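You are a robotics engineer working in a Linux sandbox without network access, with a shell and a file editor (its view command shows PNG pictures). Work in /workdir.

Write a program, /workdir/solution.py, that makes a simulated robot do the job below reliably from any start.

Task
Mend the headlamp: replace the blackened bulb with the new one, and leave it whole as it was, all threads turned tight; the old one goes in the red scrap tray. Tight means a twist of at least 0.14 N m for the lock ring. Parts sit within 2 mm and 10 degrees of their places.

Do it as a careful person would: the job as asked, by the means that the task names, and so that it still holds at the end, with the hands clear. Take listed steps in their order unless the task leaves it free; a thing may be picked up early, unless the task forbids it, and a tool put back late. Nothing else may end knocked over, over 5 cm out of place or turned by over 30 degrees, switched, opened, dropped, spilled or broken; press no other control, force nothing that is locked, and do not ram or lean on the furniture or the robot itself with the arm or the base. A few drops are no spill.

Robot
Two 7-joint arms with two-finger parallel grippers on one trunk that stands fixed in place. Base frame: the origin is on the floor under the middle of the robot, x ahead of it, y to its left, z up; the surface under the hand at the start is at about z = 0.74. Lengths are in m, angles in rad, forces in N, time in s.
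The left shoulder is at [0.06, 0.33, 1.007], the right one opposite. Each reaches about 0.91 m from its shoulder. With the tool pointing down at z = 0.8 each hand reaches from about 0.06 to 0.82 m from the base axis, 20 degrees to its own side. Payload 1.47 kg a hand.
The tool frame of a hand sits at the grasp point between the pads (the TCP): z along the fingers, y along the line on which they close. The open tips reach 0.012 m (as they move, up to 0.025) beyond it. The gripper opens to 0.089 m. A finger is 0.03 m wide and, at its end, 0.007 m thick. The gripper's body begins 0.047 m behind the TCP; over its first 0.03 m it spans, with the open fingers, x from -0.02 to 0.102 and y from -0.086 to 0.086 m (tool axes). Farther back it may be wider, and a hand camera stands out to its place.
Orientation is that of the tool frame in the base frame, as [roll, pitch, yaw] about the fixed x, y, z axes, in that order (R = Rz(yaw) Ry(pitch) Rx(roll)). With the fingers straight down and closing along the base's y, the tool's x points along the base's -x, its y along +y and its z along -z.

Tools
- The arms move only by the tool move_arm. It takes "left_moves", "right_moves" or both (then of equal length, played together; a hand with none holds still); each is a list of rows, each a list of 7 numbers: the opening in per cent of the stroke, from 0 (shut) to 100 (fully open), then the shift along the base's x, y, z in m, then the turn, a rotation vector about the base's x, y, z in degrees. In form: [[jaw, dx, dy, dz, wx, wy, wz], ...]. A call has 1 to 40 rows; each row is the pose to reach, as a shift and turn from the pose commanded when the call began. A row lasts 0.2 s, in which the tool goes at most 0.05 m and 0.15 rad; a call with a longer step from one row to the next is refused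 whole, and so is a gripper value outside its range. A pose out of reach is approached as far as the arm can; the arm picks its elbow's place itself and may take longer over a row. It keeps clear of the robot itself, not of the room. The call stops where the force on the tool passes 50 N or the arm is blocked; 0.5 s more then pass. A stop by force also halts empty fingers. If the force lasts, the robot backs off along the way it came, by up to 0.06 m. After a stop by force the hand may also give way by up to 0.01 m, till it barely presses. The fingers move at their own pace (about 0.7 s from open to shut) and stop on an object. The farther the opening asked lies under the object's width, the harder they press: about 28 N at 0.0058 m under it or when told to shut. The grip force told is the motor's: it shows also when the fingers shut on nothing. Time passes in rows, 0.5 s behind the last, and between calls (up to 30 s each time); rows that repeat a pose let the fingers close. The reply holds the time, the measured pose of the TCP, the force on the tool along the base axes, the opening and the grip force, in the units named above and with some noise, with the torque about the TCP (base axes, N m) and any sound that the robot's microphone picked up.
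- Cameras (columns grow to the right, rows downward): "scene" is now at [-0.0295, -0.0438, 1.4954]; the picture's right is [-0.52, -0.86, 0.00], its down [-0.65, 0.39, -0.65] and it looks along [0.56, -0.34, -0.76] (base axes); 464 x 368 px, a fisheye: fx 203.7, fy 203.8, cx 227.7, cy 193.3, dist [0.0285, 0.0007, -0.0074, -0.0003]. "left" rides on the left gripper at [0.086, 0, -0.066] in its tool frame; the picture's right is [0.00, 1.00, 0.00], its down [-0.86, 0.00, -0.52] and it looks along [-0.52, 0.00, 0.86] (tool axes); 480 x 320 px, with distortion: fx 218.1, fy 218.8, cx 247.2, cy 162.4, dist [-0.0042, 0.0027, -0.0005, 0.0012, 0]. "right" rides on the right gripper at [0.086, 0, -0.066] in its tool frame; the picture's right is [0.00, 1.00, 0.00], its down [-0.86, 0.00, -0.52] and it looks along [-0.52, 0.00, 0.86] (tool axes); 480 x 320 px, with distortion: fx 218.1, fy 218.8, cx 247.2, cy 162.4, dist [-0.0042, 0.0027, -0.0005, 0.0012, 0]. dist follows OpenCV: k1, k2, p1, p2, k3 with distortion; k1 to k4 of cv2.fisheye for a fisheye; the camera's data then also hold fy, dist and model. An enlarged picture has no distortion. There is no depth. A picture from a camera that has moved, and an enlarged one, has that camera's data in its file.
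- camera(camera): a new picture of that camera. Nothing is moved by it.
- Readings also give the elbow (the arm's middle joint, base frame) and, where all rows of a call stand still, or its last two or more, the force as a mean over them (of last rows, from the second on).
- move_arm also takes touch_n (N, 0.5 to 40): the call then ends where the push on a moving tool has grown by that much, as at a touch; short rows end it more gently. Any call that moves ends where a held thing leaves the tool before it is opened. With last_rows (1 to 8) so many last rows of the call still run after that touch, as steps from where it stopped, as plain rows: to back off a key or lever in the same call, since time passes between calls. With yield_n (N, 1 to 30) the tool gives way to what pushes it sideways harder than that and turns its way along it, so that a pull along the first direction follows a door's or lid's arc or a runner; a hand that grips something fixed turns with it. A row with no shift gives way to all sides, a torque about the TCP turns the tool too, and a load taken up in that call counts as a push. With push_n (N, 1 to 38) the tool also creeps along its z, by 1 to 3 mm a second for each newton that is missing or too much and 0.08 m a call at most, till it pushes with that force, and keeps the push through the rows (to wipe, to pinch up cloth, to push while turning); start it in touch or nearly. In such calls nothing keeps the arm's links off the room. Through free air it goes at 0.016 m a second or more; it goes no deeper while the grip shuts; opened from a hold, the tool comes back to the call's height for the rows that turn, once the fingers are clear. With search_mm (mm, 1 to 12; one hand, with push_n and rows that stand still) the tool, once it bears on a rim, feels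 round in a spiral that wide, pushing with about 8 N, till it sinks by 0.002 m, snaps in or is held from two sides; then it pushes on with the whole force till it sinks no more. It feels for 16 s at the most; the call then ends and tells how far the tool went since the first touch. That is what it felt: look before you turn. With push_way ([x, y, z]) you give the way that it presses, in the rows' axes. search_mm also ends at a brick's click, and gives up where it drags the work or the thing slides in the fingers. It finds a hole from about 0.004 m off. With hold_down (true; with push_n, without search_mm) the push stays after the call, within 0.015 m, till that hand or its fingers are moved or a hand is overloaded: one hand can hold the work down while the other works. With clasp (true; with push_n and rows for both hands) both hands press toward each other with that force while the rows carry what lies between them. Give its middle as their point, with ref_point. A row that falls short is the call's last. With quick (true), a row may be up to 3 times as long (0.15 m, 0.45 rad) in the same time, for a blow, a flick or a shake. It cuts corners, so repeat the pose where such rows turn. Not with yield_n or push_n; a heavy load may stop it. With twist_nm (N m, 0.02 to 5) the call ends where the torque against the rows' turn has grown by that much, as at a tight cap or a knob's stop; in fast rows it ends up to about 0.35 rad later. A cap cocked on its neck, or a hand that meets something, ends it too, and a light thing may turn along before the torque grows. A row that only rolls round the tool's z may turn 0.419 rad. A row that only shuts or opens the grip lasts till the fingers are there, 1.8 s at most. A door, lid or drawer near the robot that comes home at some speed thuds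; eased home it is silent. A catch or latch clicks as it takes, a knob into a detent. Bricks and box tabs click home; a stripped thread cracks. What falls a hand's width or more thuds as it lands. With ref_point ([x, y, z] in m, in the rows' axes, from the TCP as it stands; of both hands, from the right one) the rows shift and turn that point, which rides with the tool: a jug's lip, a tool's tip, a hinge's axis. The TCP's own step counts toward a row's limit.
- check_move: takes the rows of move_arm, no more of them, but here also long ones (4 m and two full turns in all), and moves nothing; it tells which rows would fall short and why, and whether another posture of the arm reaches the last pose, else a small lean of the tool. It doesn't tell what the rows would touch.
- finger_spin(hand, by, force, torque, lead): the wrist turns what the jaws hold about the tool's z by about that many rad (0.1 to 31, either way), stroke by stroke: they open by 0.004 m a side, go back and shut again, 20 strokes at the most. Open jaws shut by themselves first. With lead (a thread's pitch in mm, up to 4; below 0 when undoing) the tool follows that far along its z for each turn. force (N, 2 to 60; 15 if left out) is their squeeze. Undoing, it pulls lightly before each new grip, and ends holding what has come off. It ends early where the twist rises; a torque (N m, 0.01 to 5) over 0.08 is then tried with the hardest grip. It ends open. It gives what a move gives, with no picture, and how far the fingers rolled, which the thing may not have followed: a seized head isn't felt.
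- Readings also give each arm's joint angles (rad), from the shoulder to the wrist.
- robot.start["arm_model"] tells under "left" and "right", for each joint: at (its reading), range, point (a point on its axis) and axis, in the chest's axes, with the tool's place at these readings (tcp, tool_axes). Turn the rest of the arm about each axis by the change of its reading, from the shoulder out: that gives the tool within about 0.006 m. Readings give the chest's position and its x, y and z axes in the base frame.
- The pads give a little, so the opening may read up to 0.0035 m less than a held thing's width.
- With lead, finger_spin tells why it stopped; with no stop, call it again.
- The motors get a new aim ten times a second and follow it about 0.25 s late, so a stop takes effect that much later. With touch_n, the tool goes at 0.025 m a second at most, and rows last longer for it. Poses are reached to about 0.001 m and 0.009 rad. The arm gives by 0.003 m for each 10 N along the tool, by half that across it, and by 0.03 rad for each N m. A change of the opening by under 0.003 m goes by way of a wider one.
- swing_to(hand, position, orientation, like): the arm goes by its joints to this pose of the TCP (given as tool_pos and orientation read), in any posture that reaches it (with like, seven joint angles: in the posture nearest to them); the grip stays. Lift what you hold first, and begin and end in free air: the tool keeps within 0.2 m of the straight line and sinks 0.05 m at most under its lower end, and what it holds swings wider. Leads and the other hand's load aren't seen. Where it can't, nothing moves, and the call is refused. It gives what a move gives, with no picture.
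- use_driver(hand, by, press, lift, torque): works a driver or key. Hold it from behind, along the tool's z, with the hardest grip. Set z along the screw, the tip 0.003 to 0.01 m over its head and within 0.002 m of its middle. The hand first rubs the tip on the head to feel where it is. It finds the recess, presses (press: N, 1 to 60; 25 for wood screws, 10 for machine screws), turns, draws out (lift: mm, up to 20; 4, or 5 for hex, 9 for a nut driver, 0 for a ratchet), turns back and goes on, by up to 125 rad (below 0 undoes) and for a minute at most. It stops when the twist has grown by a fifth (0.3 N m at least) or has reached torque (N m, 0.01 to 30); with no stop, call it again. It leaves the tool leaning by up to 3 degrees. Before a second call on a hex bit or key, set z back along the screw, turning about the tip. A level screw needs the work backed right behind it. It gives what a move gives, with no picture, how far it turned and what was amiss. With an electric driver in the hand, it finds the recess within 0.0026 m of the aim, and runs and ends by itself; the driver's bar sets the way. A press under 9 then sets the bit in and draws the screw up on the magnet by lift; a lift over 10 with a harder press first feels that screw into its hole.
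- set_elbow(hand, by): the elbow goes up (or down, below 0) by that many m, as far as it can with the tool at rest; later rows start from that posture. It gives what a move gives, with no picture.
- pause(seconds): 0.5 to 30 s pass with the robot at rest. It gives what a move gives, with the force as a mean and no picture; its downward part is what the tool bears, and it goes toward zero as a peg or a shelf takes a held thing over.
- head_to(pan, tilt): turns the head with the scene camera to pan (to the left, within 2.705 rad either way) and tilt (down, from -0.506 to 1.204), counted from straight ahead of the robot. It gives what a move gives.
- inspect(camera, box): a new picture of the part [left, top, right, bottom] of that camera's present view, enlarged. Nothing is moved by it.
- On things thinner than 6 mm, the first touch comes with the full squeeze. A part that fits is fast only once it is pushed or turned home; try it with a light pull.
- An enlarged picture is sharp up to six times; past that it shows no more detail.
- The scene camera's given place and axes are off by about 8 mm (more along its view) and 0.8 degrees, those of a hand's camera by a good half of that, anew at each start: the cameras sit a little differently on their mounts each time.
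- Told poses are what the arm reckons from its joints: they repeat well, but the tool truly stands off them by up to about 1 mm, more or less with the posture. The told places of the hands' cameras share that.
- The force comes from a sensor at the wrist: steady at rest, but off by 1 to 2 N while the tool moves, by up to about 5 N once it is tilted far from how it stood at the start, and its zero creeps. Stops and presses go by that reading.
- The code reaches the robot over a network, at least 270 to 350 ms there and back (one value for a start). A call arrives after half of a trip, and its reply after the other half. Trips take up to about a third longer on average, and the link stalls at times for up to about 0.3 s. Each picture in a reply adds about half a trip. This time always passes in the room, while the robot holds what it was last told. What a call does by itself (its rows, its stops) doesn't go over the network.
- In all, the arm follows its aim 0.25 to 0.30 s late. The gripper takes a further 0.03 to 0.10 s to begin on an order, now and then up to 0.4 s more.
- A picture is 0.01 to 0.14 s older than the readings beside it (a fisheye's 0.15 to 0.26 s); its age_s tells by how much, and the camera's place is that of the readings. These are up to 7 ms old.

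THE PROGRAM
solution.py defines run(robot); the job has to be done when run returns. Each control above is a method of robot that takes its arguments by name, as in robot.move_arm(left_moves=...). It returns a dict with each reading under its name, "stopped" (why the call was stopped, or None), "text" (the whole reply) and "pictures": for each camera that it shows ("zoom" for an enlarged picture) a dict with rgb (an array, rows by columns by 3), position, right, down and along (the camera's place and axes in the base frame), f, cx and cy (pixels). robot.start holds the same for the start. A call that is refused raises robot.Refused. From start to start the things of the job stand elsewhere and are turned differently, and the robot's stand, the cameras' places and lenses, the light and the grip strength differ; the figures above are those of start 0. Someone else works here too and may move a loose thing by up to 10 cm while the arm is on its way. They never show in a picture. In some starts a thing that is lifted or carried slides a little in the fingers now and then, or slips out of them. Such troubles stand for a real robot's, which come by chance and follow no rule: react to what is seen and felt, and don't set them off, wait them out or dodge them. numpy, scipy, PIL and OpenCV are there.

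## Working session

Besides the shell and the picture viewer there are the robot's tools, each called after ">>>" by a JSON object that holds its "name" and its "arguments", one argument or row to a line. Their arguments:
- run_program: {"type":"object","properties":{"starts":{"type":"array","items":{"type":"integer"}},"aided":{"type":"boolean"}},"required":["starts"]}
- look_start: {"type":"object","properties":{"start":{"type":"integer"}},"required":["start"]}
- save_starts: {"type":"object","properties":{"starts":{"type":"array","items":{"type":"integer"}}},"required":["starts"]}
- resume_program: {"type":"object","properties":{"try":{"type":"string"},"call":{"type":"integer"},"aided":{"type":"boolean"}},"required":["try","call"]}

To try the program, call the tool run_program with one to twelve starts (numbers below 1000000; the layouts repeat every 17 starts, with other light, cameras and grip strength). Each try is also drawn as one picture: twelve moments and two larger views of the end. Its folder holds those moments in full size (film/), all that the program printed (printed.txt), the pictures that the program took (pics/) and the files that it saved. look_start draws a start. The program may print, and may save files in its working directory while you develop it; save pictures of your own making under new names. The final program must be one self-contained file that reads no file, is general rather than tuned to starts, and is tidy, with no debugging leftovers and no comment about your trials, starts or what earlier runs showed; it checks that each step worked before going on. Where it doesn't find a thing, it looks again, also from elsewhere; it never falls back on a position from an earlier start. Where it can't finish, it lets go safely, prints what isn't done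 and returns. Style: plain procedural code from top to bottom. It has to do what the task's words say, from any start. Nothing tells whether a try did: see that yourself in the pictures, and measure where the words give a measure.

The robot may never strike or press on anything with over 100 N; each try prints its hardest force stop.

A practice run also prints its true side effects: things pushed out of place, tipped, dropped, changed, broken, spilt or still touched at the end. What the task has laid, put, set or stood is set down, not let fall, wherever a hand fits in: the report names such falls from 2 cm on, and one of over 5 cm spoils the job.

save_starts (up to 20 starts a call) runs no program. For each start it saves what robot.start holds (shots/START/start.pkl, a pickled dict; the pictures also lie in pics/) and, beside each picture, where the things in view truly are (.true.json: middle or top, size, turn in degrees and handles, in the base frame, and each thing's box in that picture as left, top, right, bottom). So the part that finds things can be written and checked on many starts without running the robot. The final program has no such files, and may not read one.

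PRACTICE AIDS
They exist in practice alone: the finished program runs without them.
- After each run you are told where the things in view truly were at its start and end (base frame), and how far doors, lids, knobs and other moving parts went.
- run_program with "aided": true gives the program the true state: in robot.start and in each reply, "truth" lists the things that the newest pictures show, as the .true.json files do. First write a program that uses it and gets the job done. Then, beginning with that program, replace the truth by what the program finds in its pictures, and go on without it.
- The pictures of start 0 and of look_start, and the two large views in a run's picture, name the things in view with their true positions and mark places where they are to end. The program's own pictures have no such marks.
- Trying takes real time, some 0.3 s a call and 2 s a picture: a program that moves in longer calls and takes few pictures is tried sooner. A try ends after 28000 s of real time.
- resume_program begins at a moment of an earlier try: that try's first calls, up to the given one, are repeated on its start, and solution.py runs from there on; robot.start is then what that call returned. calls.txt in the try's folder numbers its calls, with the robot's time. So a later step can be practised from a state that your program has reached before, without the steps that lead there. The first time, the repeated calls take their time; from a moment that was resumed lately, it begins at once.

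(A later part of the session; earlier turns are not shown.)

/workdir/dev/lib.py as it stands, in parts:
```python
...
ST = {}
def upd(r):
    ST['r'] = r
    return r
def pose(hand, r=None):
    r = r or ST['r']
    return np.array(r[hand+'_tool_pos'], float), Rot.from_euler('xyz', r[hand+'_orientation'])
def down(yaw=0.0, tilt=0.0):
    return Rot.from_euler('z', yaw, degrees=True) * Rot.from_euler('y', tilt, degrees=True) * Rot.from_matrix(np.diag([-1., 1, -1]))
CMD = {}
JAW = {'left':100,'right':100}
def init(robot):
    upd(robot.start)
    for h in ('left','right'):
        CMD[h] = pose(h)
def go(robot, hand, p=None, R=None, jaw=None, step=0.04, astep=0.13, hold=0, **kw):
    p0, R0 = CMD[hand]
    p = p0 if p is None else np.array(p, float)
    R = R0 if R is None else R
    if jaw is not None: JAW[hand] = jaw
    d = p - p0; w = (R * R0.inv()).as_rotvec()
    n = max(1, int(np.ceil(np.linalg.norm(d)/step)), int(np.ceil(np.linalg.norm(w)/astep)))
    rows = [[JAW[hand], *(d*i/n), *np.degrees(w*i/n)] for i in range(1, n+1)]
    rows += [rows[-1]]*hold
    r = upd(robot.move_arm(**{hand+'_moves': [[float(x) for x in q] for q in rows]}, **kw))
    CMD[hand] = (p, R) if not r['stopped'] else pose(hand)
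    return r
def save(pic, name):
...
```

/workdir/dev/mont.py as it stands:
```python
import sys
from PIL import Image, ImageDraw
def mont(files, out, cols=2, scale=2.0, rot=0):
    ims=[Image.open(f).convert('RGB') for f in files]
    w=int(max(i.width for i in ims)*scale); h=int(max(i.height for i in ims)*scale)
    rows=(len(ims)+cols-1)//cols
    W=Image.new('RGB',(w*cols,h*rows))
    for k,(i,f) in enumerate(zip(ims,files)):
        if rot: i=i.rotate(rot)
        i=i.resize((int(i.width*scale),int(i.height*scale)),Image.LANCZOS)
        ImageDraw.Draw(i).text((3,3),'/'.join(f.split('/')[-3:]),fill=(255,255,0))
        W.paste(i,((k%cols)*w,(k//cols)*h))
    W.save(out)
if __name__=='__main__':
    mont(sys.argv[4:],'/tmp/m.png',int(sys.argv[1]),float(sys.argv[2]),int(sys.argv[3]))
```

View /tmp/m.png

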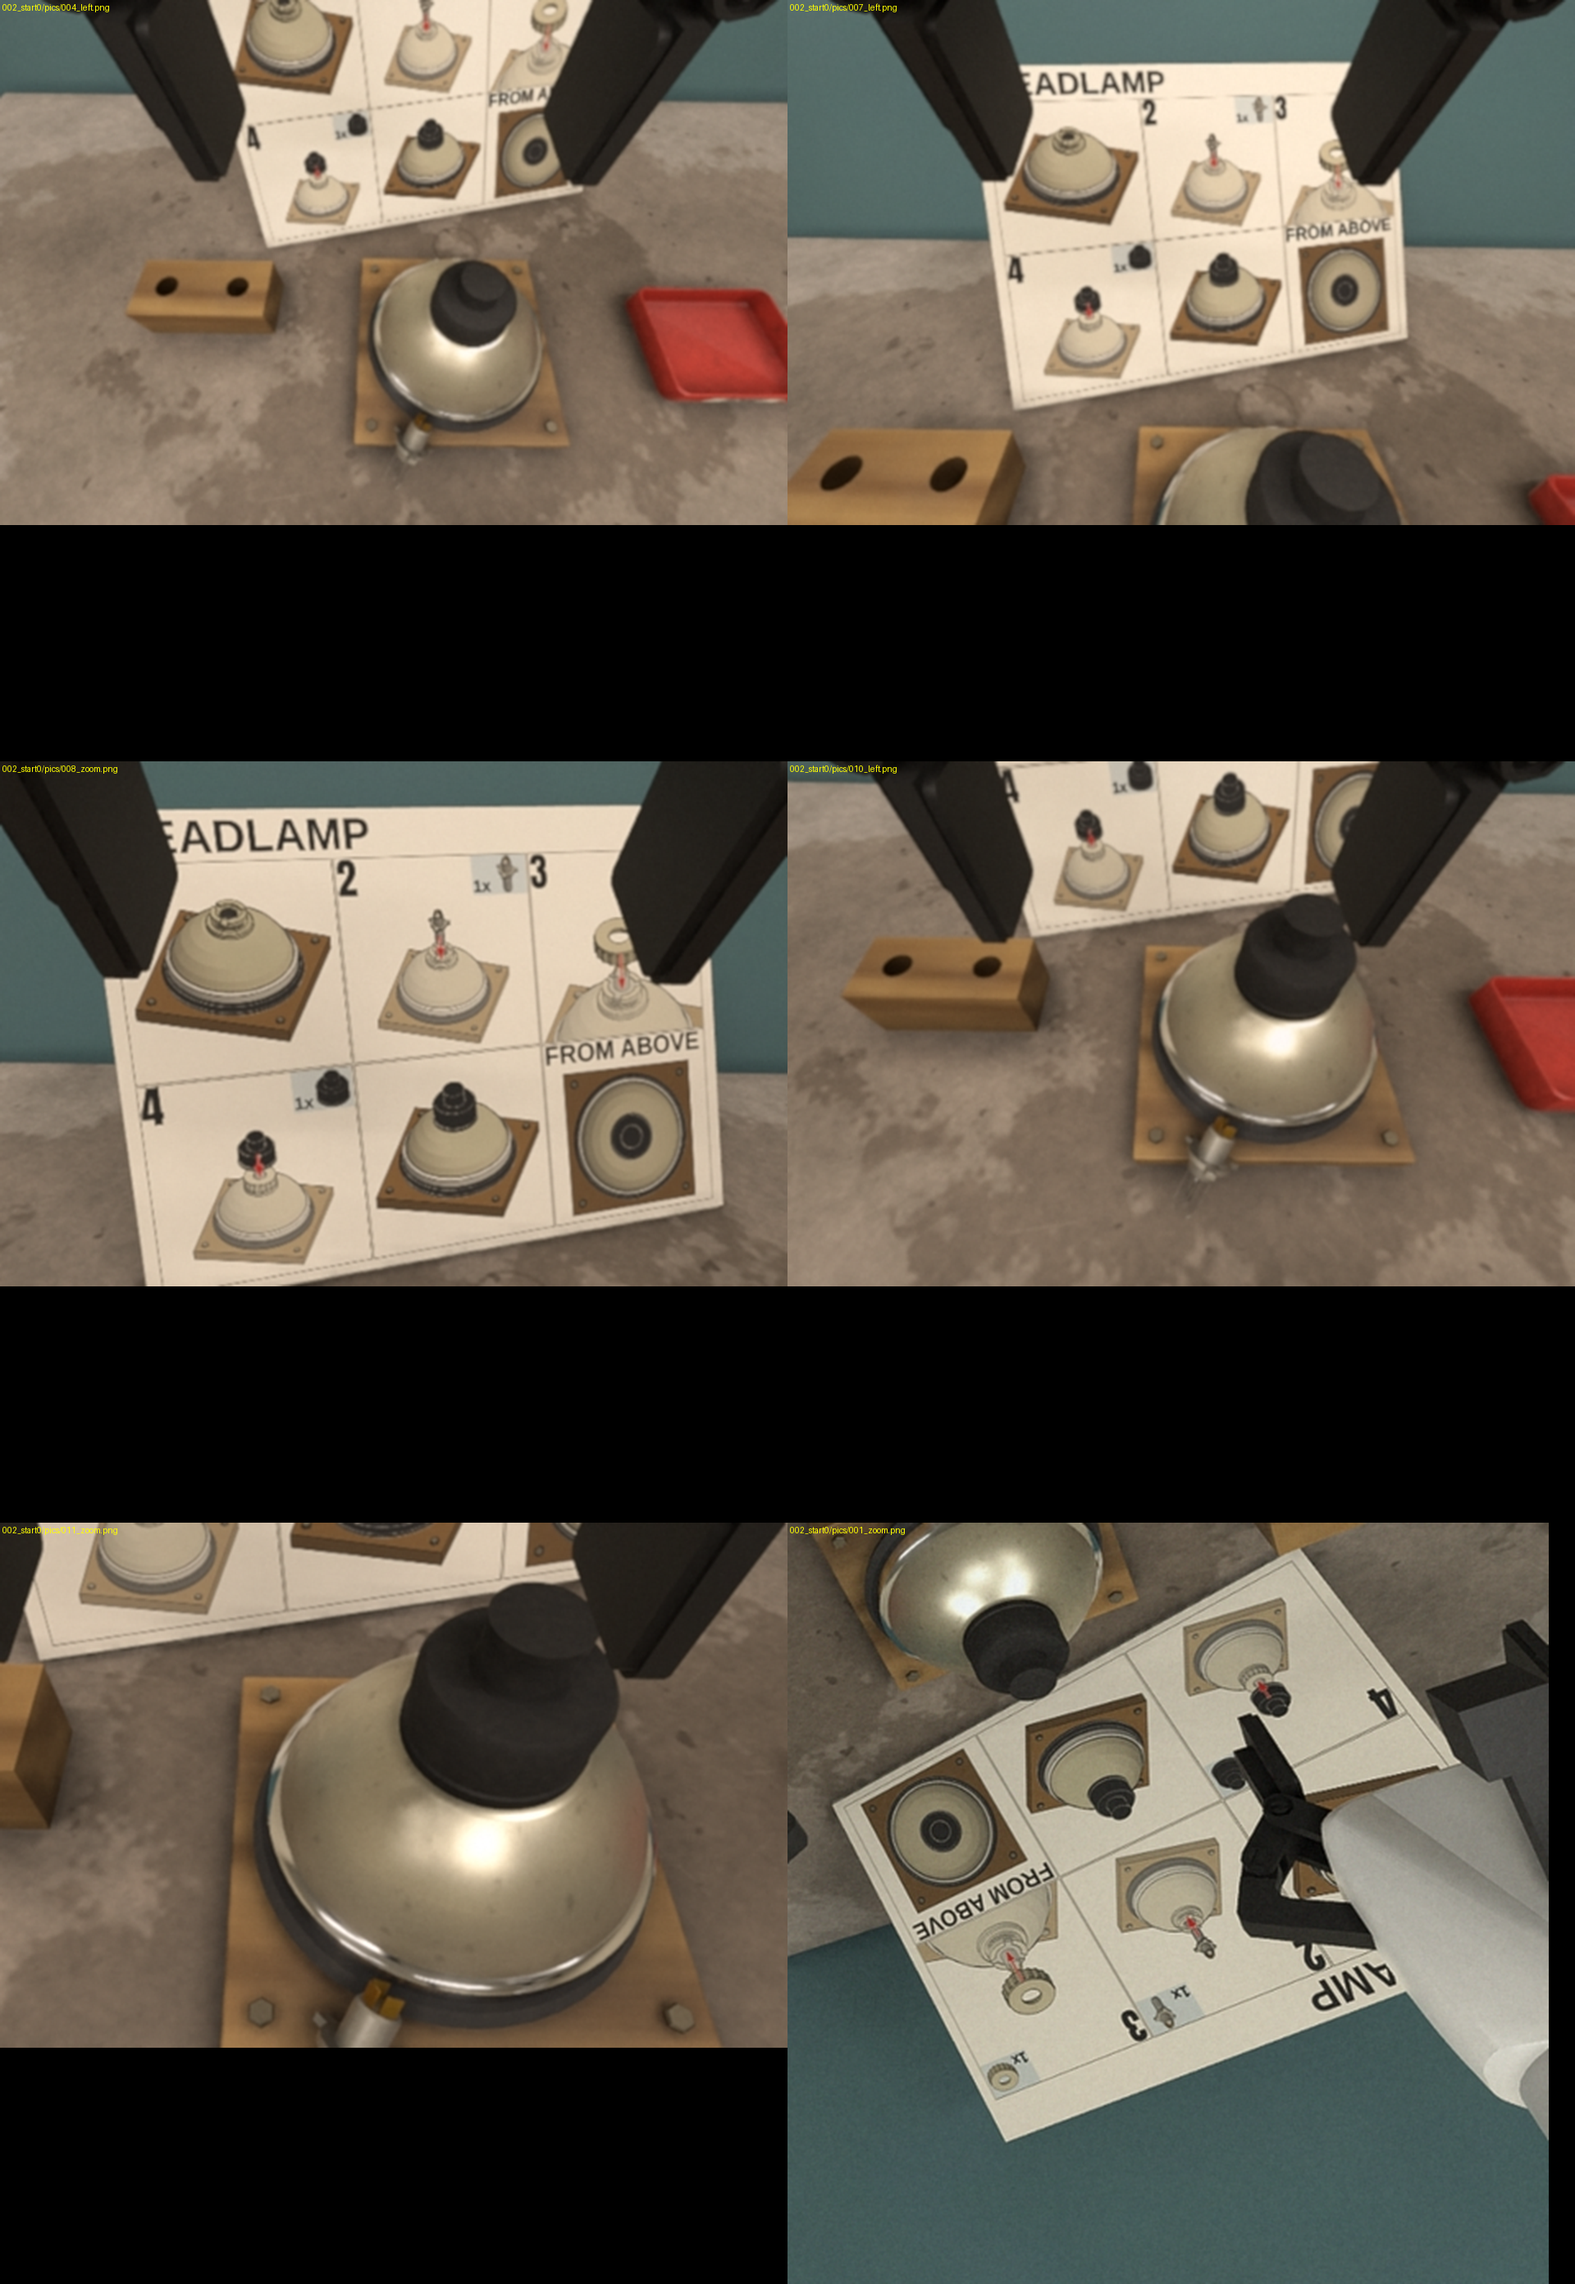

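```bash
cd /workdir; cat >> dev/lib.py <<'EOF'
def project(pic, P):
    d = np.atleast_2d(P) - pic['position']
    z = d @ pic['along']
    return np.c_[pic['cx'] + pic['f']*(d @ pic['right'])/z, pic['cy'] + pic.get('fy', pic['f'])*(d @ pic['down'])/z]
def cam_of(hand):
    p, R = pose(hand)
    M = R.as_matrix()
    s = ST['start']['pictures'][hand]
    p0, R0 = pose(hand, ST['start'])
    Q = M @ R0.as_matrix().T
    return dict(position=p + Q @ (s['position'] - p0), right=Q @ s['right'], down=Q @ s['down'], along=Q @ s['along'], f=s['f'], fy=s['fy'], cx=s['cx'], cy=s['cy'])
def zoom(robot, hand, P, half):
    c = cam_of(hand)
    u, v = project(c, P)[0]
    h = half * c['f'] / ((np.array(P) - c['position']) @ c['along'])
    box = [max(0, u-1.5*h), max(0, v-h), min(480, u+1.5*h), min(320, v+h)]
    r = robot.inspect(camera=hand, box=[int(round(x)) for x in box])
    return r
def truth(r, name):
    for t in r.get('truth', []):
        if t['name'] == name: return t
def view_pose(P, R, dist):
    M = R.as_matrix()
    cam = np.array(P) - dist * (M @ np.array([-0.517, 0, 0.856]))
    return cam - M @ np.array([0.086, 0, -0.066])
EOF
sed -i 's/    upd(robot.start)/    upd(robot.start); ST["start"]=robot.start/' dev/lib.py
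cat > dev/e1.py <<'EOF'
def run(robot):
    init(robot)
    print(robot.start['truth'])
    b = np.array(truth(robot.start,'new bulb')['centre'])
    r = go(robot,'right',[0.35,-0.35,1.1])
    for yaw,tilt in [(0,0),(0,31),(-60,0),(60,0),(0,-20)]:
        R = down(yaw,tilt)
        p = view_pose(b,R,0.22)
        r = go(robot,'left',p,R,hold=1); print(p, r['left_tool_pos'], r['stopped'])
        r = zoom(robot,'left',b,0.042); print(r['text'])
EOF
cat dev/lib.py dev/e1.py > solution.py
```

```text
(no output)
```

>>> {"name": "run_program", "arguments": {
  "starts": [0,14,9],
  "aided": true
}}

```text
start 0: the program ran to its end; ended at 19 s after 11 calls; force stops 0; side effects: none; picture: runs/003_start0/film.png
truly, at the start (base frame, m): new bulb middle [0.558, -0.003, 0.764], turned 21.0 degrees; rubber boot middle [0.66, -0.05, 0.859], turned -90.0 degrees; scrap top [0.66, -0.32, 0.744], turned -90.0 degrees; yellow marked input gear middle [0.34, 0.09, 0.748], turned -102.0 degrees
truly, at the end (base frame, m): new bulb middle [0.558, -0.003, 0.764], turned 21.0 degrees; rubber boot middle [0.66, -0.05, 0.859], turned -90.0 degrees; scrap top [0.66, -0.32, 0.744], turned -90.0 degrees; yellow marked input gear middle [0.34, 0.09, 0.748], turned -102.0 degrees; bulb block middle [0.7, 0.2, 0.765], turned -90.0 degrees; red scrap tray middle [0.66, -0.32, 0.755], turned -90.0 degrees; leaflet middle [0.918, -0.021, 0.873], turned -77.0 degrees
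[{'name': 'new bulb', 'centre': [0.558, -0.003, 0.764], 'size': [0.04, 0.035, 0.071], 'yaw': 21.0, 'tilt': 52, 'foot_top_z': [0.721, 0.806]}, {'name': 'rubber boot', 'centre': [0.66, -0.05, 0.859], 'size': [0.064, 0.064, 0.052], 'yaw': -90.0, 'tilt': 0, 'foot_top_z': [0.833, 0.885]}, {'name': 'scrap', 'top': [0.66, -0.32, 0.744], 'size': [0.134, 0.104], 'yaw': -90.0}, {'name': 'yellow marked input gear', 'centre': [0.34, 0.09, 0.748], 'size': [0.041, 0.041, 0.017], 'yaw': -102.0, 'tilt': 0, 'foot_top_z': [0.74, 0.757]}]
[ 0.53026 -0.003    0.88632] [0.5303, -0.0031, 0.8859] None
3.81 times; it has an f, cx and cy of its own
[ 0.59722164 -0.003       0.88313586] [0.5823, -0.0036, 0.8843] None
3.78 times; it has an f, cx and cy of its own
[0.54413    0.02102354 0.88632   ] [0.5289, 0.0212, 0.8872] None
3.84 times; it has an f, cx and cy of its own
[ 0.54413    -0.02702354  0.88632   ] [0.5288, -0.0267, 0.8864] None
3.81 times; it has an f, cx and cy of its own
[ 0.49009702 -0.003       0.86945556] [0.4745, -0.003, 0.8694] None
3.96 times; it has an f, cx and cy of its own

start 14: the program ran to its end; ended at 19 s after 11 calls; force stops 0; side effects: none; picture: runs/003_start14/film.png
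truly, at the start (base frame, m): new bulb middle [0.509, 0.168, 0.775], turned 125.0 degrees; rubber boot middle [0.66, -0.05, 0.859], turned -90.0 degrees; scrap top [0.66, -0.32, 0.744], turned -90.0 degrees; yellow marked input gear middle [0.34, 0.09, 0.748], turned -102.0 degrees; red scrap tray middle [0.66, -0.32, 0.755], turned -90.0 degrees
truly, at the end (base frame, m): new bulb middle [0.509, 0.168, 0.775], turned 125.0 degrees; rubber boot middle [0.66, -0.05, 0.859], turned -90.0 degrees; scrap top [0.66, -0.32, 0.744], turned -90.0 degrees; yellow marked input gear middle [0.34, 0.09, 0.748], turned -102.0 degrees; bulb block middle [0.7, 0.2, 0.765], turned -90.0 degrees
[{'name': 'new bulb', 'centre': [0.509, 0.168, 0.775], 'size': [0.04, 0.035, 0.071], 'yaw': 125.0, 'tilt': 0, 'foot_top_z': [0.74, 0.811]}, {'name': 'rubber boot', 'centre': [0.66, -0.05, 0.859], 'size': [0.064, 0.064, 0.052], 'yaw': -90.0, 'tilt': 0, 'foot_top_z': [0.833, 0.885]}, {'name': 'scrap', 'top': [0.66, -0.32, 0.744], 'size': [0.134, 0.104], 'yaw': -90.0}, {'name': 'yellow marked input gear', 'centre': [0.34, 0.09, 0.748], 'size': [0.041, 0.041, 0.017], 'yaw': -102.0, 'tilt': 0, 'foot_top_z': [0.74, 0.757]}, {'name': 'red scrap tray', 'centre': [0.66, -0.32, 0.755], 'size': [0.14, 0.11, 0.03], 'yaw': -90.0, 'tilt': 0, 'foot_top_z': [0.74, 0.77]}]
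[0.48126 0.168   0.89732] [0.4813, 0.1687, 0.8972] None
3.81 times; it has an f, cx and cy of its own
[0.54822164 0.168      0.89413586] [0.5484, 0.1674, 0.8938] None
3.82 times; it has an f, cx and cy of its own
[0.49513    0.19202354 0.89732   ] [0.4952, 0.1918, 0.8978] None
3.84 times; it has an f, cx and cy of its own
[0.49513    0.14397646 0.89732   ] [0.4954, 0.1439, 0.897] None
3.81 times; it has an f, cx and cy of its own
[0.44109702 0.168      0.88045556] [0.4407, 0.1678, 0.8803] None
3.84 times; it has an f, cx and cy of its own

start 9: the program ran to its end; ended at 22 s after 11 calls; force stops 0; side effects: none; picture: runs/003_start9/film.png
truly, at the start (base frame, m): new bulb middle [0.78, 0.283, 0.751], turned 76.0 degrees; rubber boot middle [0.66, 0.05, 0.859], turned -90.0 degrees; scrap top [0.66, -0.22, 0.744], turned -90.0 degrees; red scrap tray middle [0.66, -0.22, 0.755], turned -90.0 degrees; yellow marked input gear middle [0.34, 0.19, 0.748], turned -102.0 degrees
truly, at the end (base frame, m): new bulb middle [0.78, 0.283, 0.751], turned 76.0 degrees; rubber boot middle [0.66, 0.05, 0.859], turned -90.0 degrees; scrap top [0.66, -0.22, 0.744], turned -90.0 degrees; bulb block middle [0.674, 0.34, 0.765], turned -86.0 degrees; leaflet middle [0.87, -0.031, 0.873], turned -92.0 degrees; yellow marked input gear middle [0.34, 0.19, 0.748], turned -102.0 degrees
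[{'name': 'new bulb', 'centre': [0.78, 0.283, 0.751], 'size': [0.04, 0.035, 0.071], 'yaw': 76.0, 'tilt': 79, 'foot_top_z': [0.719, 0.784]}, {'name': 'rubber boot', 'centre': [0.66, 0.05, 0.859], 'size': [0.064, 0.064, 0.052], 'yaw': -90.0, 'tilt': 0, 'foot_top_z': [0.833, 0.885]}, {'name': 'scrap', 'top': [0.66, -0.22, 0.744], 'size': [0.134, 0.104], 'yaw': -90.0}, {'name': 'red scrap tray', 'centre': [0.66, -0.22, 0.755], 'size': [0.14, 0.11, 0.03], 'yaw': -90.0, 'tilt': 0, 'foot_top_z': [0.74, 0.77]}, {'name': 'yellow marked input gear', 'centre': [0.34, 0.19, 0.748], 'size': [0.041, 0.041, 0.017], 'yaw': -102.0, 'tilt': 0, 'foot_top_z': [0.74, 0.757]}]
[0.75226 0.283   0.87332] [0.7526, 0.2829, 0.874] None
3.84 times; it has an f, cx and cy of its own
[0.81922164 0.283      0.87013586] [0.7591, 0.2835, 0.8735] None
3.82 times; it has an f, cx and cy of its own
[0.76613    0.30702354 0.87332   ] [0.7337, 0.2934, 0.8746] None
3.87 times; it has an f, cx and cy of its own
[0.76613    0.25897646 0.87332   ] [0.7339, 0.2468, 0.8741] None
3.80 times; it has an f, cx and cy of its own
[0.71209702 0.283      0.85645556] [0.6793, 0.2706, 0.8576] None
4.16 times; it has an f, cx and cy of its own
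```

>>> {"name": "save_starts", "arguments": {
  "starts": [17,18,26,34,43,100,1000,5000]
}}

```text
shots/17: start.pkl, pics/000_scene.true.json, pics/000_right.true.json, pics/000_left.true.json
shots/18: start.pkl, pics/000_scene.true.json, pics/000_right.true.json, pics/000_left.true.json
shots/26: start.pkl, pics/000_scene.true.json, pics/000_right.true.json, pics/000_left.true.json
shots/34: start.pkl, pics/000_scene.true.json, pics/000_right.true.json, pics/000_left.true.json
shots/43: start.pkl, pics/000_scene.true.json, pics/000_right.true.json, pics/000_left.true.json
shots/100: start.pkl, pics/000_scene.true.json, pics/000_right.true.json, pics/000_left.true.json
shots/1000: start.pkl, pics/000_scene.true.json, pics/000_right.true.json, pics/000_left.true.json
shots/5000: start.pkl, pics/000_scene.true.json, pics/000_right.true.json, pics/000_left.true.json
```

```bash
cd /workdir; python3 dev/mont.py 5 0.8 180 runs/003_start0/pics/*zoom.png runs/003_start14/pics/*zoom.png runs/003_start9/pics/*zoom.png; python3 -c "
import pickle,json
for s in [0,17,34,1,18,9,26,43,100,1000,5000]:
    d=pickle.load(open(f'shots/{s}/start.pkl','rb'))
    print(s,s%17,d['left_tool_pos'],d['right_tool_pos'],d['head pan, tilt'],d['chest position'])
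    seen={}
    for c in ['scene','left','right']:
        for t in json.load(open(f'shots/{s}/pics/000_{c}.true.json'))['things']:
            seen[t['name']]=t
    for n,t in seen.items():
        if n in('new bulb','rubber boot','bulb block'): print('    ',n,t.get('centre',t.get('top')),t['size'],t['yaw'],t.get('tilt'))
"
```

```text
0 0 [0.4578, 0.0688, 1.1432] [0.3202, -0.2254, 1.1437] [-0.545, 0.857] [-0.0001, 0.0002, 1.0069]
     new bulb [0.558, -0.003, 0.764] [0.04, 0.035, 0.071] 21.0 52
     rubber boot [0.66, -0.05, 0.859] [0.064, 0.064, 0.052] -90.0 0
17 0 [0.3992, 0.5426, 1.1439] [0.3844, -0.2576, 1.069] [-0.105, 0.808] [0.0001, 0.0001, 1.007]
     new bulb [0.558, -0.003, 0.764] [0.04, 0.035, 0.071] 21.0 52
     rubber boot [0.66, -0.05, 0.859] [0.064, 0.064, 0.052] -90.0 0
34 0 [0.4495, 0.1091, 1.0376] [0.3861, -0.2547, 1.1155] [-0.108, 0.831] [0.0001, 0.0, 1.0069]
     new bulb [0.558, -0.003, 0.764] [0.04, 0.035, 0.071] 21.0 52
     rubber boot [0.66, -0.05, 0.859] [0.064, 0.064, 0.052] -90.0 0
     bulb block [0.7, 0.2, 0.765] [0.13, 0.06, 0.05] -90.0 0
1 1 [0.3839, 0.0774, 1.0992] [0.3492, -0.177, 1.106] [-0.08, 0.834] [-0.0002, 0.0001, 1.0071]
     new bulb [0.677, 0.079, 0.775] [0.04, 0.035, 0.071] 91.0 0
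     rubber boot [0.66, -0.05, 0.859] [0.064, 0.064, 0.052] -90.0 0
18 1 [0.3781, 0.1013, 1.1274] [0.4347, -0.2336, 1.08] [0.188, 0.946] [0.0002, 0.0002, 1.007]
     new bulb [0.677, 0.079, 0.775] [0.04, 0.035, 0.071] 91.0 0
     rubber boot [0.66, -0.05, 0.859] [0.064, 0.064, 0.052] -90.0 0
9 9 [0.3326, 0.2066, 1.1234] [0.4485, -0.1141, 1.0357] [-0.255, 0.461] [0.0002, -0.0, 1.0071]
     new bulb [0.78, 0.283, 0.751] [0.04, 0.035, 0.071] 76.0 79
     rubber boot [0.66, 0.05, 0.859] [0.064, 0.064, 0.052] -90.0 0
26 9 [0.3613, 0.1507, 1.1033] [0.4318, -0.1665, 1.0528] [-0.136, 0.84] [0.0, -0.0, 1.0071]
     new bulb [0.78, 0.284, 0.751] [0.04, 0.035, 0.071] 76.0 79
     rubber boot [0.66, 0.05, 0.859] [0.064, 0.064, 0.052] -90.0 0
43 9 [0.3604, 0.1518, 1.1391] [0.3583, -0.1579, 1.1001] [-0.223, 0.916] [-0.0, -0.0003, 1.0069]
     new bulb [0.78, 0.283, 0.751] [0.04, 0.035, 0.071] 76.0 79
     rubber boot [0.66, 0.05, 0.859] [0.064, 0.064, 0.052] -90.0 0
100 15 [0.4255, 0.1828, 1.0422] [0.4162, -0.202, 1.0721] [-0.005, 0.808] [-0.0002, -0.0, 1.007]
     new bulb [0.619, 0.209, 0.775] [0.04, 0.035, 0.071] -39.0 0
     rubber boot [0.66, 0.05, 0.859] [0.064, 0.064, 0.052] -90.0 0
     bulb block [0.7, 0.3, 0.765] [0.13, 0.06, 0.05] -90.0 0
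1000 14 [0.4513, 0.1008, 1.0421] [0.4122, -0.2706, 1.1202] [0.026, 1.037] [0.0, -0.0001, 1.0071]
     new bulb [0.509, 0.168, 0.775] [0.04, 0.035, 0.071] 125.0 0
     rubber boot [0.66, -0.05, 0.859] [0.064, 0.064, 0.052] -90.0 0
     bulb block [0.7, 0.2, 0.765] [0.13, 0.06, 0.05] -90.0 0
5000 2 [0.4499, 0.1083, 1.0436] [0.3518, -0.1715, 1.1201] [-0.276, 0.841] [0.0001, -0.0001, 1.0069]
     new bulb [0.669, 0.068, 0.775] [0.04, 0.035, 0.071] 134.0 0
     rubber boot [0.66, -0.05, 0.859] [0.064, 0.064, 0.052] -90.0 0
     bulb block [0.7, 0.2, 0.765] [0.13, 0.06, 0.05] -90.0 0
```

View /tmp/m.png

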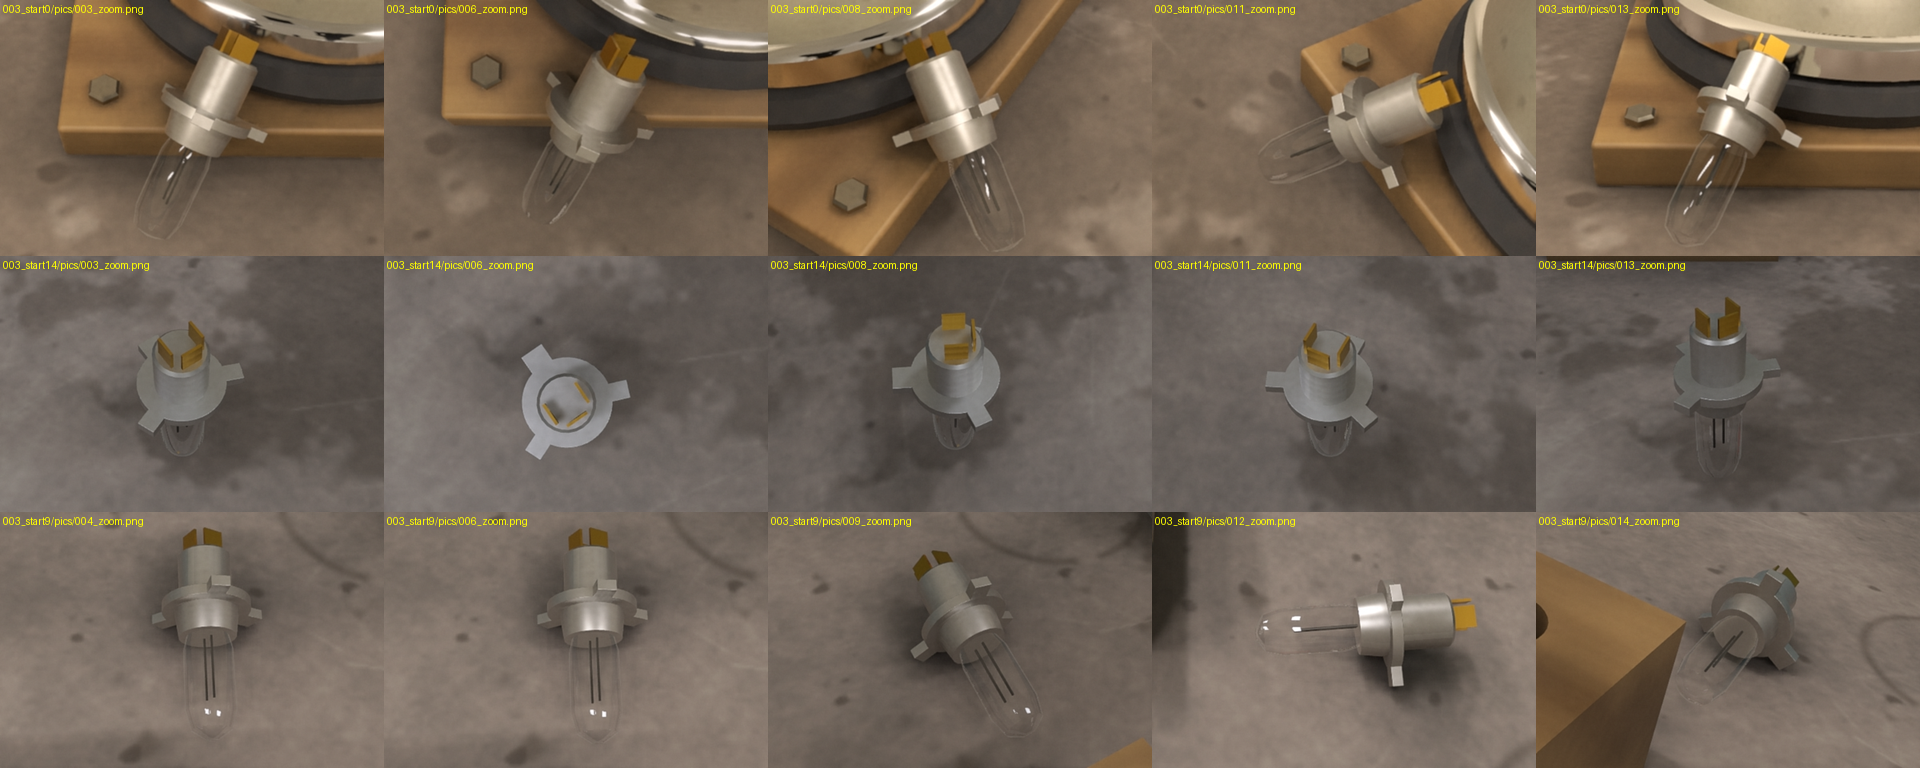

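```bash
cd /workdir; python3 - <<'EOF'
s=open('dev/lib.py').read()
s=s.replace("    CMD[hand] = (p, R) if not r['stopped'] else pose(hand)\n","    pm, Rm = pose(hand)\n    CMD[hand] = (p, R) if not r['stopped'] and np.linalg.norm(pm-p)<0.004 and (Rm*R.inv()).magnitude()<0.03 and not ('push_n' in kw) else (pm, Rm)\n")
s+='''
def rep(tag, r, hand):
    extra = [l for l in r['text'].split('\\n') if not (l.startswith('left_') or l.startswith('right_') or l.startswith('chest') or l.startswith('head') or l.startswith('time') or 'joints allow' in l)]
    print(tag, 't', r['time'], 'p', r[hand+'_tool_pos'], 'o', r[hand+'_orientation'], 'F', r[hand+'_contact_force'], 'T', r[hand+'_wrist_torque'], 'w', r[hand+'_width'], 'g', r[hand+'_grasp_force'], 'stop', r['stopped'], extra)
def pct(w): return float(np.clip(w/0.0888*100,0,100))
def show(r):
    for t in r.get('truth',[]):
        if t['name'] not in ('scrap','leaflet','yellow marked input gear','red scrap tray','bulb block'): print('   ',t)
'''
open('dev/lib.py','w').write(s)
EOF
cat > dev/e1.py <<'EOF'
def run(robot):
    init(robot)
    H='right'
    b = np.array(truth(robot.start,'rubber boot')['centre']); L=np.array([b[0],b[1],0])
    r = go(robot,'left',[0.35,0.35,1.1])
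    for yaw,tilt in [(0,0),(0,-45)]:
        R = down(yaw,tilt)
        r = go(robot,H,view_pose(b,R,0.22),R,hold=1); rep('view',r,H)
        r = zoom(robot,H,b,0.05)
    r = go(robot,H,L+[-0.05,0,0.93],down(0),jaw=70); rep('above',r,H)
    r = go(robot,H,L+[0,0,0.93],down(0),jaw=70); rep('above',r,H)
    r = go(robot,H,L+[0,0,0.886],touch_n=5,step=0.01); rep('down',r,H)
    r = go(robot,H,jaw=0,hold=2); rep('grip',r,H)
    r = robot.camera(camera=H)
    for k in range(8):
        r = go(robot,H,CMD[H][0]+[0,0,0.003],hold=2); rep('pull',r,H)
    r = go(robot,H,L+[0,0,0.95],step=0.01); rep('up',r,H)
    r = robot.camera(camera=H); show(r)
    r = go(robot,H,L+[-0.17,-0.13,0.95]); 
    r = go(robot,H,L+[-0.17,-0.13,0.81]); 
    r = go(robot,H,L+[-0.17,-0.13,0.78],touch_n=3,step=0.005); rep('set',r,H)
    r = go(robot,H,jaw=70); rep('open',r,H)
    r = go(robot,H,L+[-0.17,-0.13,0.92]); 
    r = robot.camera(camera=H); show(r)
    b = L+[0,0,0.845]
    for yaw,tilt in [(0,0),(0,-45),(0,20)]:
        R = down(yaw,tilt)
        r = go(robot,H,view_pose(b,R,0.2),R,hold=1,jaw=100); rep('view',r,H)
        r = zoom(robot,H,b,0.04)
    show(r)
EOF
cat dev/lib.py dev/e1.py > solution.py
```

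```text
(no output)
```

>>> {"name": "run_program", "arguments": {
  "starts": [14],
  "aided": true
}}

```text
start 14: the program ran to its end; ended at 51 s after 32 calls; force stops 0; side effects: none; picture: runs/005_start14/film.png
truly, at the start (base frame, m): new bulb middle [0.509, 0.168, 0.775], turned 125.0 degrees; rubber boot middle [0.66, -0.05, 0.859], turned -90.0 degrees; scrap top [0.66, -0.32, 0.744], turned -90.0 degrees; yellow marked input gear middle [0.34, 0.09, 0.748], turned -102.0 degrees; red scrap tray middle [0.66, -0.32, 0.755], turned -90.0 degrees
truly, at the end (base frame, m): new bulb middle [0.509, 0.168, 0.775], turned 125.0 degrees; lock ring middle [0.66, -0.05, 0.849], turned -90.0 degrees; rubber boot middle [0.49, -0.18, 0.766], turned -90.0 degrees; blackened bulb middle [0.657, -0.05, 0.842], turned -90.0 degrees; scrap top [0.66, -0.32, 0.744], turned -90.0 degrees; leaflet middle [0.871, -0.14, 0.873], turned -93.0 degrees; bulb block middle [0.7, 0.2, 0.765], turned -90.0 degrees; red scrap tray middle [0.66, -0.32, 0.755], turned -90.0 degrees; yellow marked input gear middle [0.34, 0.09, 0.748], turned -102.0 degrees
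41, 0.001, -3.138] F [0.0, -0.1, -0.4] T [0.03, 0.0, 0.0] w 0.0295 g 28.0 stop None []
    {'name': 'new bulb', 'centre': [0.509, 0.168, 0.775], 'size': [0.04, 0.035, 0.071], 'yaw': 125.0, 'tilt': 0, 'foot_top_z': [0.74, 0.811]}
    {'name': 'lock ring', 'centre': [0.66, -0.05, 0.849], 'size': [0.055, 0.055, 0.015], 'yaw': -90.0, 'tilt': 0, 'foot_top_z': [0.842, 0.857]}
    {'name': 'rubber boot', 'centre': [0.659, -0.05, 0.92], 'size': [0.064, 0.064, 0.052], 'yaw': -90.0, 'tilt': 0, 'foot_top_z': [0.894, 0.946]}
set t 37.6 p [0.4905, -0.1804, 0.7961] o [3.14, 0.001, -3.138] F [-0.4, -0.1, 1.0] T [-0.01, -0.01, -0.01] w 0.0295 g 28.0 stop stopped in row 5 (right hand): the force on the tool changed by as much as was asked; the commanded pose now lies on the row's line, as far along as the tool got ["stopped in row 5 (right hand): the force on the tool changed by as much as was asked; the commanded pose now lies on the row's line, as far along as the tool got"]
open t 39.7 p [0.4905, -0.1804, 0.7961] o [-3.141, 0.0, -3.138] F [0.1, 0.0, 0.1] T [0.01, 0.01, 0.0] w 0.0629 g 0.1 stop None []
    {'name': 'new bulb', 'centre': [0.509, 0.168, 0.775], 'size': [0.04, 0.035, 0.071], 'yaw': 125.0, 'tilt': 0, 'foot_top_z': [0.74, 0.811]}
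    {'name': 'rubber boot', 'centre': [0.49, -0.18, 0.766], 'size': [0.064, 0.064, 0.052], 'yaw': -90.0, 'tilt': 0, 'foot_top_z': [0.74, 0.792]}
view t 44.2 p [0.6424, -0.0501, 0.9496] o [3.141, -0.002, 3.136] F [0.0, -0.1, 0.0] T [0.02, 0.0, -0.01] w 0.0887 g 0.1 stop None []
view t 47.1 p [0.5729, -0.0503, 0.907] o [3.142, 0.78, 3.138] F [-0.1, -0.2, 0.3] T [0.04, 0.01, 0.02] w 0.0887 g 0.0 stop None []
view t 50.2 p [0.6596, -0.0513, 0.9408] o [-3.136, -0.138, 3.138] F [0.5, -0.4, -0.3] T [0.04, 0.08, -0.01] w 0.0887 g 0.1 stop None ['right hand out of reach, approached as far as the arm can: row 8 (row 8: the arm is stretched; short by 0.009 m and 0.087 rad)']
    {'name': 'new bulb', 'centre': [0.509, 0.168, 0.775], 'size': [0.04, 0.035, 0.071], 'yaw': 125.0, 'tilt': 0, 'foot_top_z': [0.74, 0.811]}
    {'name': 'lock ring', 'centre': [0.66, -0.05, 0.849], 'size': [0.055, 0.055, 0.015], 'yaw': -90.0, 'tilt': 0, 'foot_top_z': [0.842, 0.857]}
    {'name': 'rubber boot', 'centre': [0.49, -0.18, 0.766], 'size': [0.064, 0.064, 0.052], 'yaw': -90.0, 'tilt': 0, 'foot_top_z': [0.74, 0.792]}
    {'name': 'blackened bulb', 'centre': [0.657, -0.05, 0.842], 'size': [0.04, 0.035, 0.071], 'yaw': -90.0, 'tilt': 0, 'foot_top_z': [0.807, 0.878]}
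```

```bash
cd /workdir; head -16 runs/005_start14/printed.txt | cut -c1-200; python3 dev/mont.py 3 1 180 runs/005_start14/pics/*zoom.png $(ls runs/005_start14/pics/*right.png | tail -3)
```

```text
view t 4.7 p [0.6325, -0.0509, 0.9812] o [-3.14, 0.0, -3.141] F [0.0, 0.0, -0.3] T [0.0, 0.0, 0.0] w 0.0887 g 0.1 stop None []
view t 7.7 p [0.5538, -0.0503, 0.9259] o [3.138, 0.789, 3.14] F [-0.3, 0.1, -0.1] T [0.0, -0.06, 0.0] w 0.0887 g 0.1 stop None []
above t 10.6 p [0.6097, -0.0503, 0.9296] o [3.14, -0.003, 3.14] F [0.3, -0.1, -0.1] T [0.02, 0.03, -0.01] w 0.062 g 0.1 stop None []
above t 11.9 p [0.6603, -0.0504, 0.9309] o [3.14, -0.001, 3.14] F [0.2, 0.5, 0.4] T [-0.06, 0.03, 0.0] w 0.062 g 0.1 stop None []
down t 14.5 p [0.6597, -0.0507, 0.8855] o [3.14, -0.001, 3.14] F [0.4, 0.0, -0.1] T [0.0, 0.06, 0.0] w 0.062 g 0.0 stop None []
grip t 16.4 p [0.6609, -0.0501, 0.889] o [3.138, 0.003, -3.14] F [1.9, 1.1, 3.1] T [0.02, 0.08, -0.07] w 0.0295 g 28.1 stop None []
pull t 18.3 p [0.6609, -0.0501, 0.889] o [3.138, 0.003, -3.14] F [3.1, 0.5, -0.8] T [0.08, -0.01, -0.04] w 0.0295 g 27.8 stop None []
pull t 19.8 p [0.6601, -0.05, 0.8925] o [3.14, 0.005, -3.138] F [1.5, 0.2, 0.4] T [0.01, -0.09, 0.0] w 0.0295 g 27.6 stop None ['heard: pop']
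pull t 21.4 p [0.6602, -0.0503, 0.8954] o [-3.141, 0.001, -3.138] F [-0.1, 0.1, -0.3] T [0.0, -0.01, -0.01] w 0.0295 g 27.9 stop None []
pull t 22.9 p [0.66, -0.0503, 0.8978] o [-3.141, 0.001, -3.138] F [-0.1, -0.3, -0.4] T [0.04, -0.01, 0.0] w 0.0295 g 27.8 stop None []
pull t 24.4 p [0.6599, -0.0501, 0.9009] o [-3.141, 0.001, -3.138] F [0.3, 0.2, -0.4] T [-0.02, 0.05, 0.0] w 0.0295 g 27.9 stop None []
pull t 25.8 p [0.66, -0.0509, 0.9041] o [-3.141, 0.001, -3.138] F [0.4, -0.1, -0.3] T [0.02, 0.05, -0.01] w 0.0295 g 28.3 stop None []
pull t 27.3 p [0.6598, -0.051, 0.9069] o [-3.141, 0.001, -3.138] F [0.0, -0.1, -0.2] T [0.02, 0.0, -0.01] w 0.0295 g 27.9 stop None []
pull t 28.8 p [0.66, -0.0507, 0.9102] o [-3.141, 0.001, -3.138] F [0.0, -0.1, -0.1] T [0.02, 0.0, 0.0] w 0.0295 g 28.3 stop None []
up t 30.5 p [0.6598, -0.0508, 0.9498] o [-3.141, 0.001, -3.138] F [0.0, -0.1, -0.4] T [0.03, 0.0, 0.0] w 0.0295 g 28.0 stop None []
    {'name': 'new bulb', 'centre': [0.509, 0.168, 0.775], 'size': [0.04, 0.035, 0.071], 'yaw': 125.0, 'tilt': 0, 'foot_top_z': [0.74, 0.811]}
```

View /tmp/m.png

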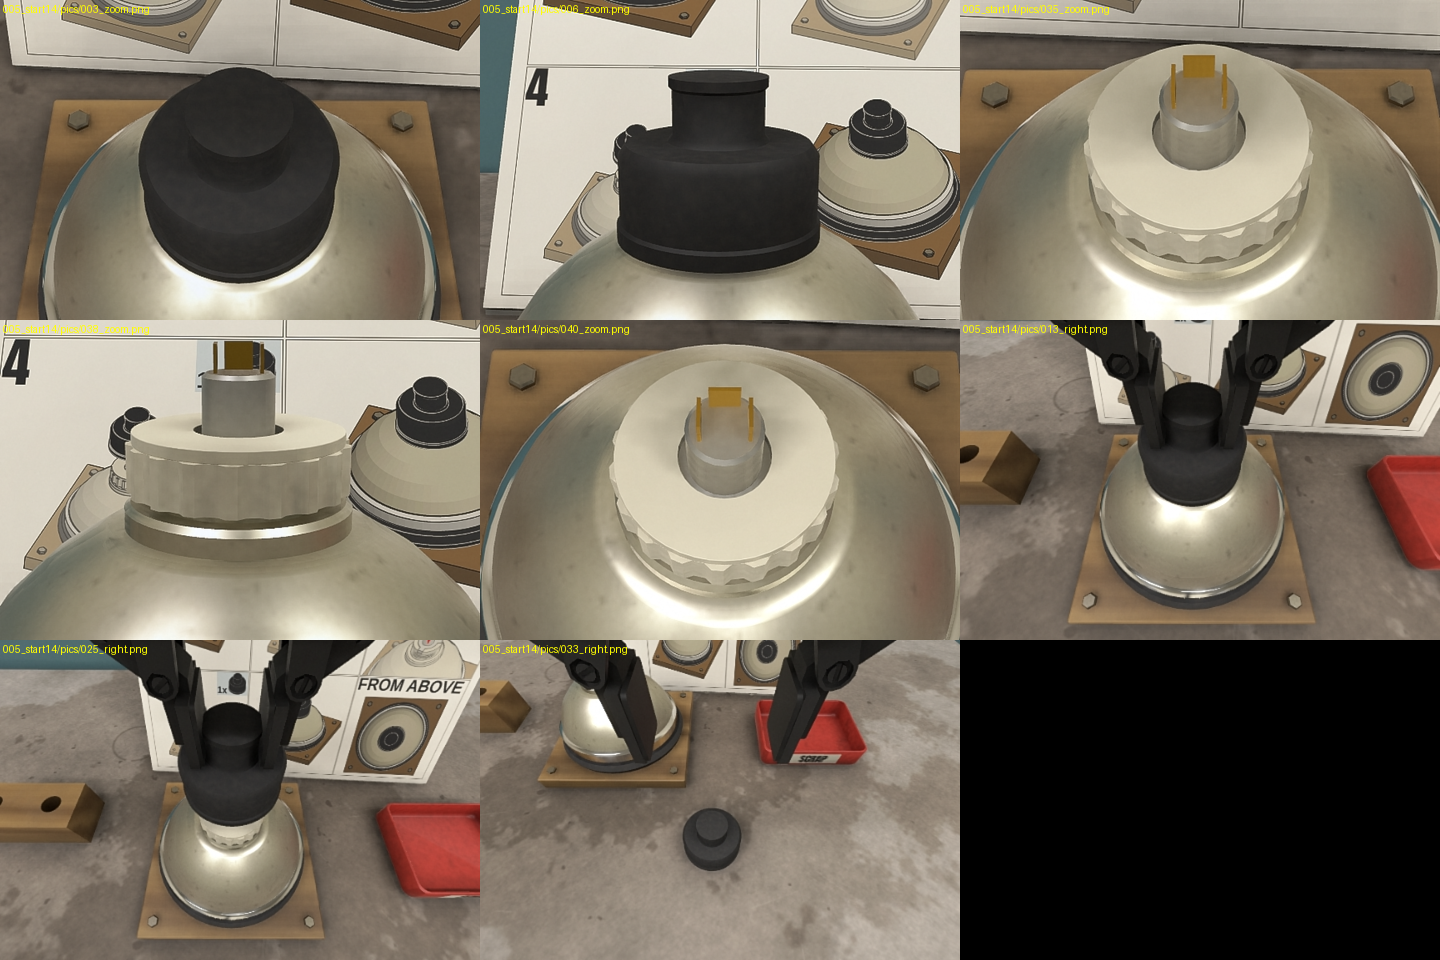

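```bash
cd /workdir; cat >> dev/lib.py <<'EOF'
def resume(robot):
    upd(robot.start)
    r = robot.camera(camera='left'); a = r['pictures']['left']
    r = robot.camera(camera='right'); r['pictures']['left'] = a
    upd(r); ST['start'] = r
    for h in ('left','right'):
        CMD[h] = pose(h); JAW[h] = 0 if r[h+'_grasp_force']>5 else pct(r[h+'_width'])
EOF
cat > dev/e1.py <<'EOF'
def run(robot):
    resume(robot)
    H='right'
    L=np.array([0.66,-0.05,0])
    r = go(robot,H,L+[0,0,0.91],down(0),jaw=78); rep('above',r,H)
    r = go(robot,H,L+[0,0,0.863],touch_n=5,step=0.01); rep('down',r,H)
    r = robot.camera(camera=H); show(r)
    r = go(robot,H,jaw=0,hold=2); rep('grip',r,H)
    r = robot.camera(camera=H); show(r)
    for k in range(8):
        r = go(robot,H,R=down(3*(k+1)),hold=2); rep('turn',r,H)
    r = robot.camera(camera=H); show(r)
    for k in range(4):
        r = upd(robot.finger_spin(hand=H,by=-3.14,force=20,lead=-2)); rep('spin',r,H)
        r = robot.camera(camera=H); show(r)
EOF
cat dev/lib.py dev/e1.py > solution.py
```

```text
(no output)
```

>>> {"name": "resume_program", "arguments": {
  "try": "runs/005_start14",
  "call": 32,
  "aided": true
}}

```text
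start 14: the program crashed; ended at 52 s after 2 calls; force stops 0; side effects: none; picture: runs/006_start14/film.png
truly, at the start (base frame, m): new bulb middle [0.509, 0.168, 0.775], turned 125.0 degrees; rubber boot middle [0.66, -0.05, 0.859], turned -90.0 degrees; scrap top [0.66, -0.32, 0.744], turned -90.0 degrees; yellow marked input gear middle [0.34, 0.09, 0.748], turned -102.0 degrees; red scrap tray middle [0.66, -0.32, 0.755], turned -90.0 degrees
truly, at the end (base frame, m): new bulb middle [0.509, 0.168, 0.775], turned 125.0 degrees; lock ring middle [0.66, -0.05, 0.849], turned -90.0 degrees; rubber boot middle [0.49, -0.18, 0.766], turned -90.0 degrees; blackened bulb middle [0.657, -0.05, 0.842], turned -90.0 degrees; scrap top [0.66, -0.32, 0.744], turned -90.0 degrees; leaflet middle [0.871, -0.14, 0.873], turned -93.0 degrees; bulb block middle [0.7, 0.2, 0.765], turned -90.0 degrees; red scrap tray middle [0.66, -0.32, 0.755], turned -90.0 degrees; yellow marked input gear middle [0.34, 0.09, 0.748], turned -102.0 degrees
Traceback (most recent call last):
  File "solution.py", line 76, in run
    resume(robot)
    ~~~~~~^^^^^^^
  File "solution.py", line 74, in resume
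    CMD[h] = pose(h); JAW[h] = 0 if r[h+'_grasp_force']>5 else pct(r[h+'_width'])
             ~~~~^^^
  File "solution.py", line 11, in pose
    return np.array(r[hand+'_tool_pos'], float), Rot.from_euler('xyz', r[hand+'_orientation'])
                    ~^^^^^^^^^^^^^^^^^^
KeyError: 'left_tool_pos'
```

```bash
cd /workdir; python3 - <<'EOF'
s=open('dev/lib.py').read()
s=s.replace("""    upd(robot.start)
    r = robot.camera(camera='left'); a = r['pictures']['left']
    r = robot.camera(camera='right'); r['pictures']['left'] = a
""","""    r = robot.pause(seconds=0.5)
    r['pictures'] = {h: robot.camera(camera=h)['pictures'][h] for h in ('left','right')}
""")
open('dev/lib.py','w').write(s)
EOF
cat dev/lib.py dev/e1.py > solution.py
```

```text
(no output)
```

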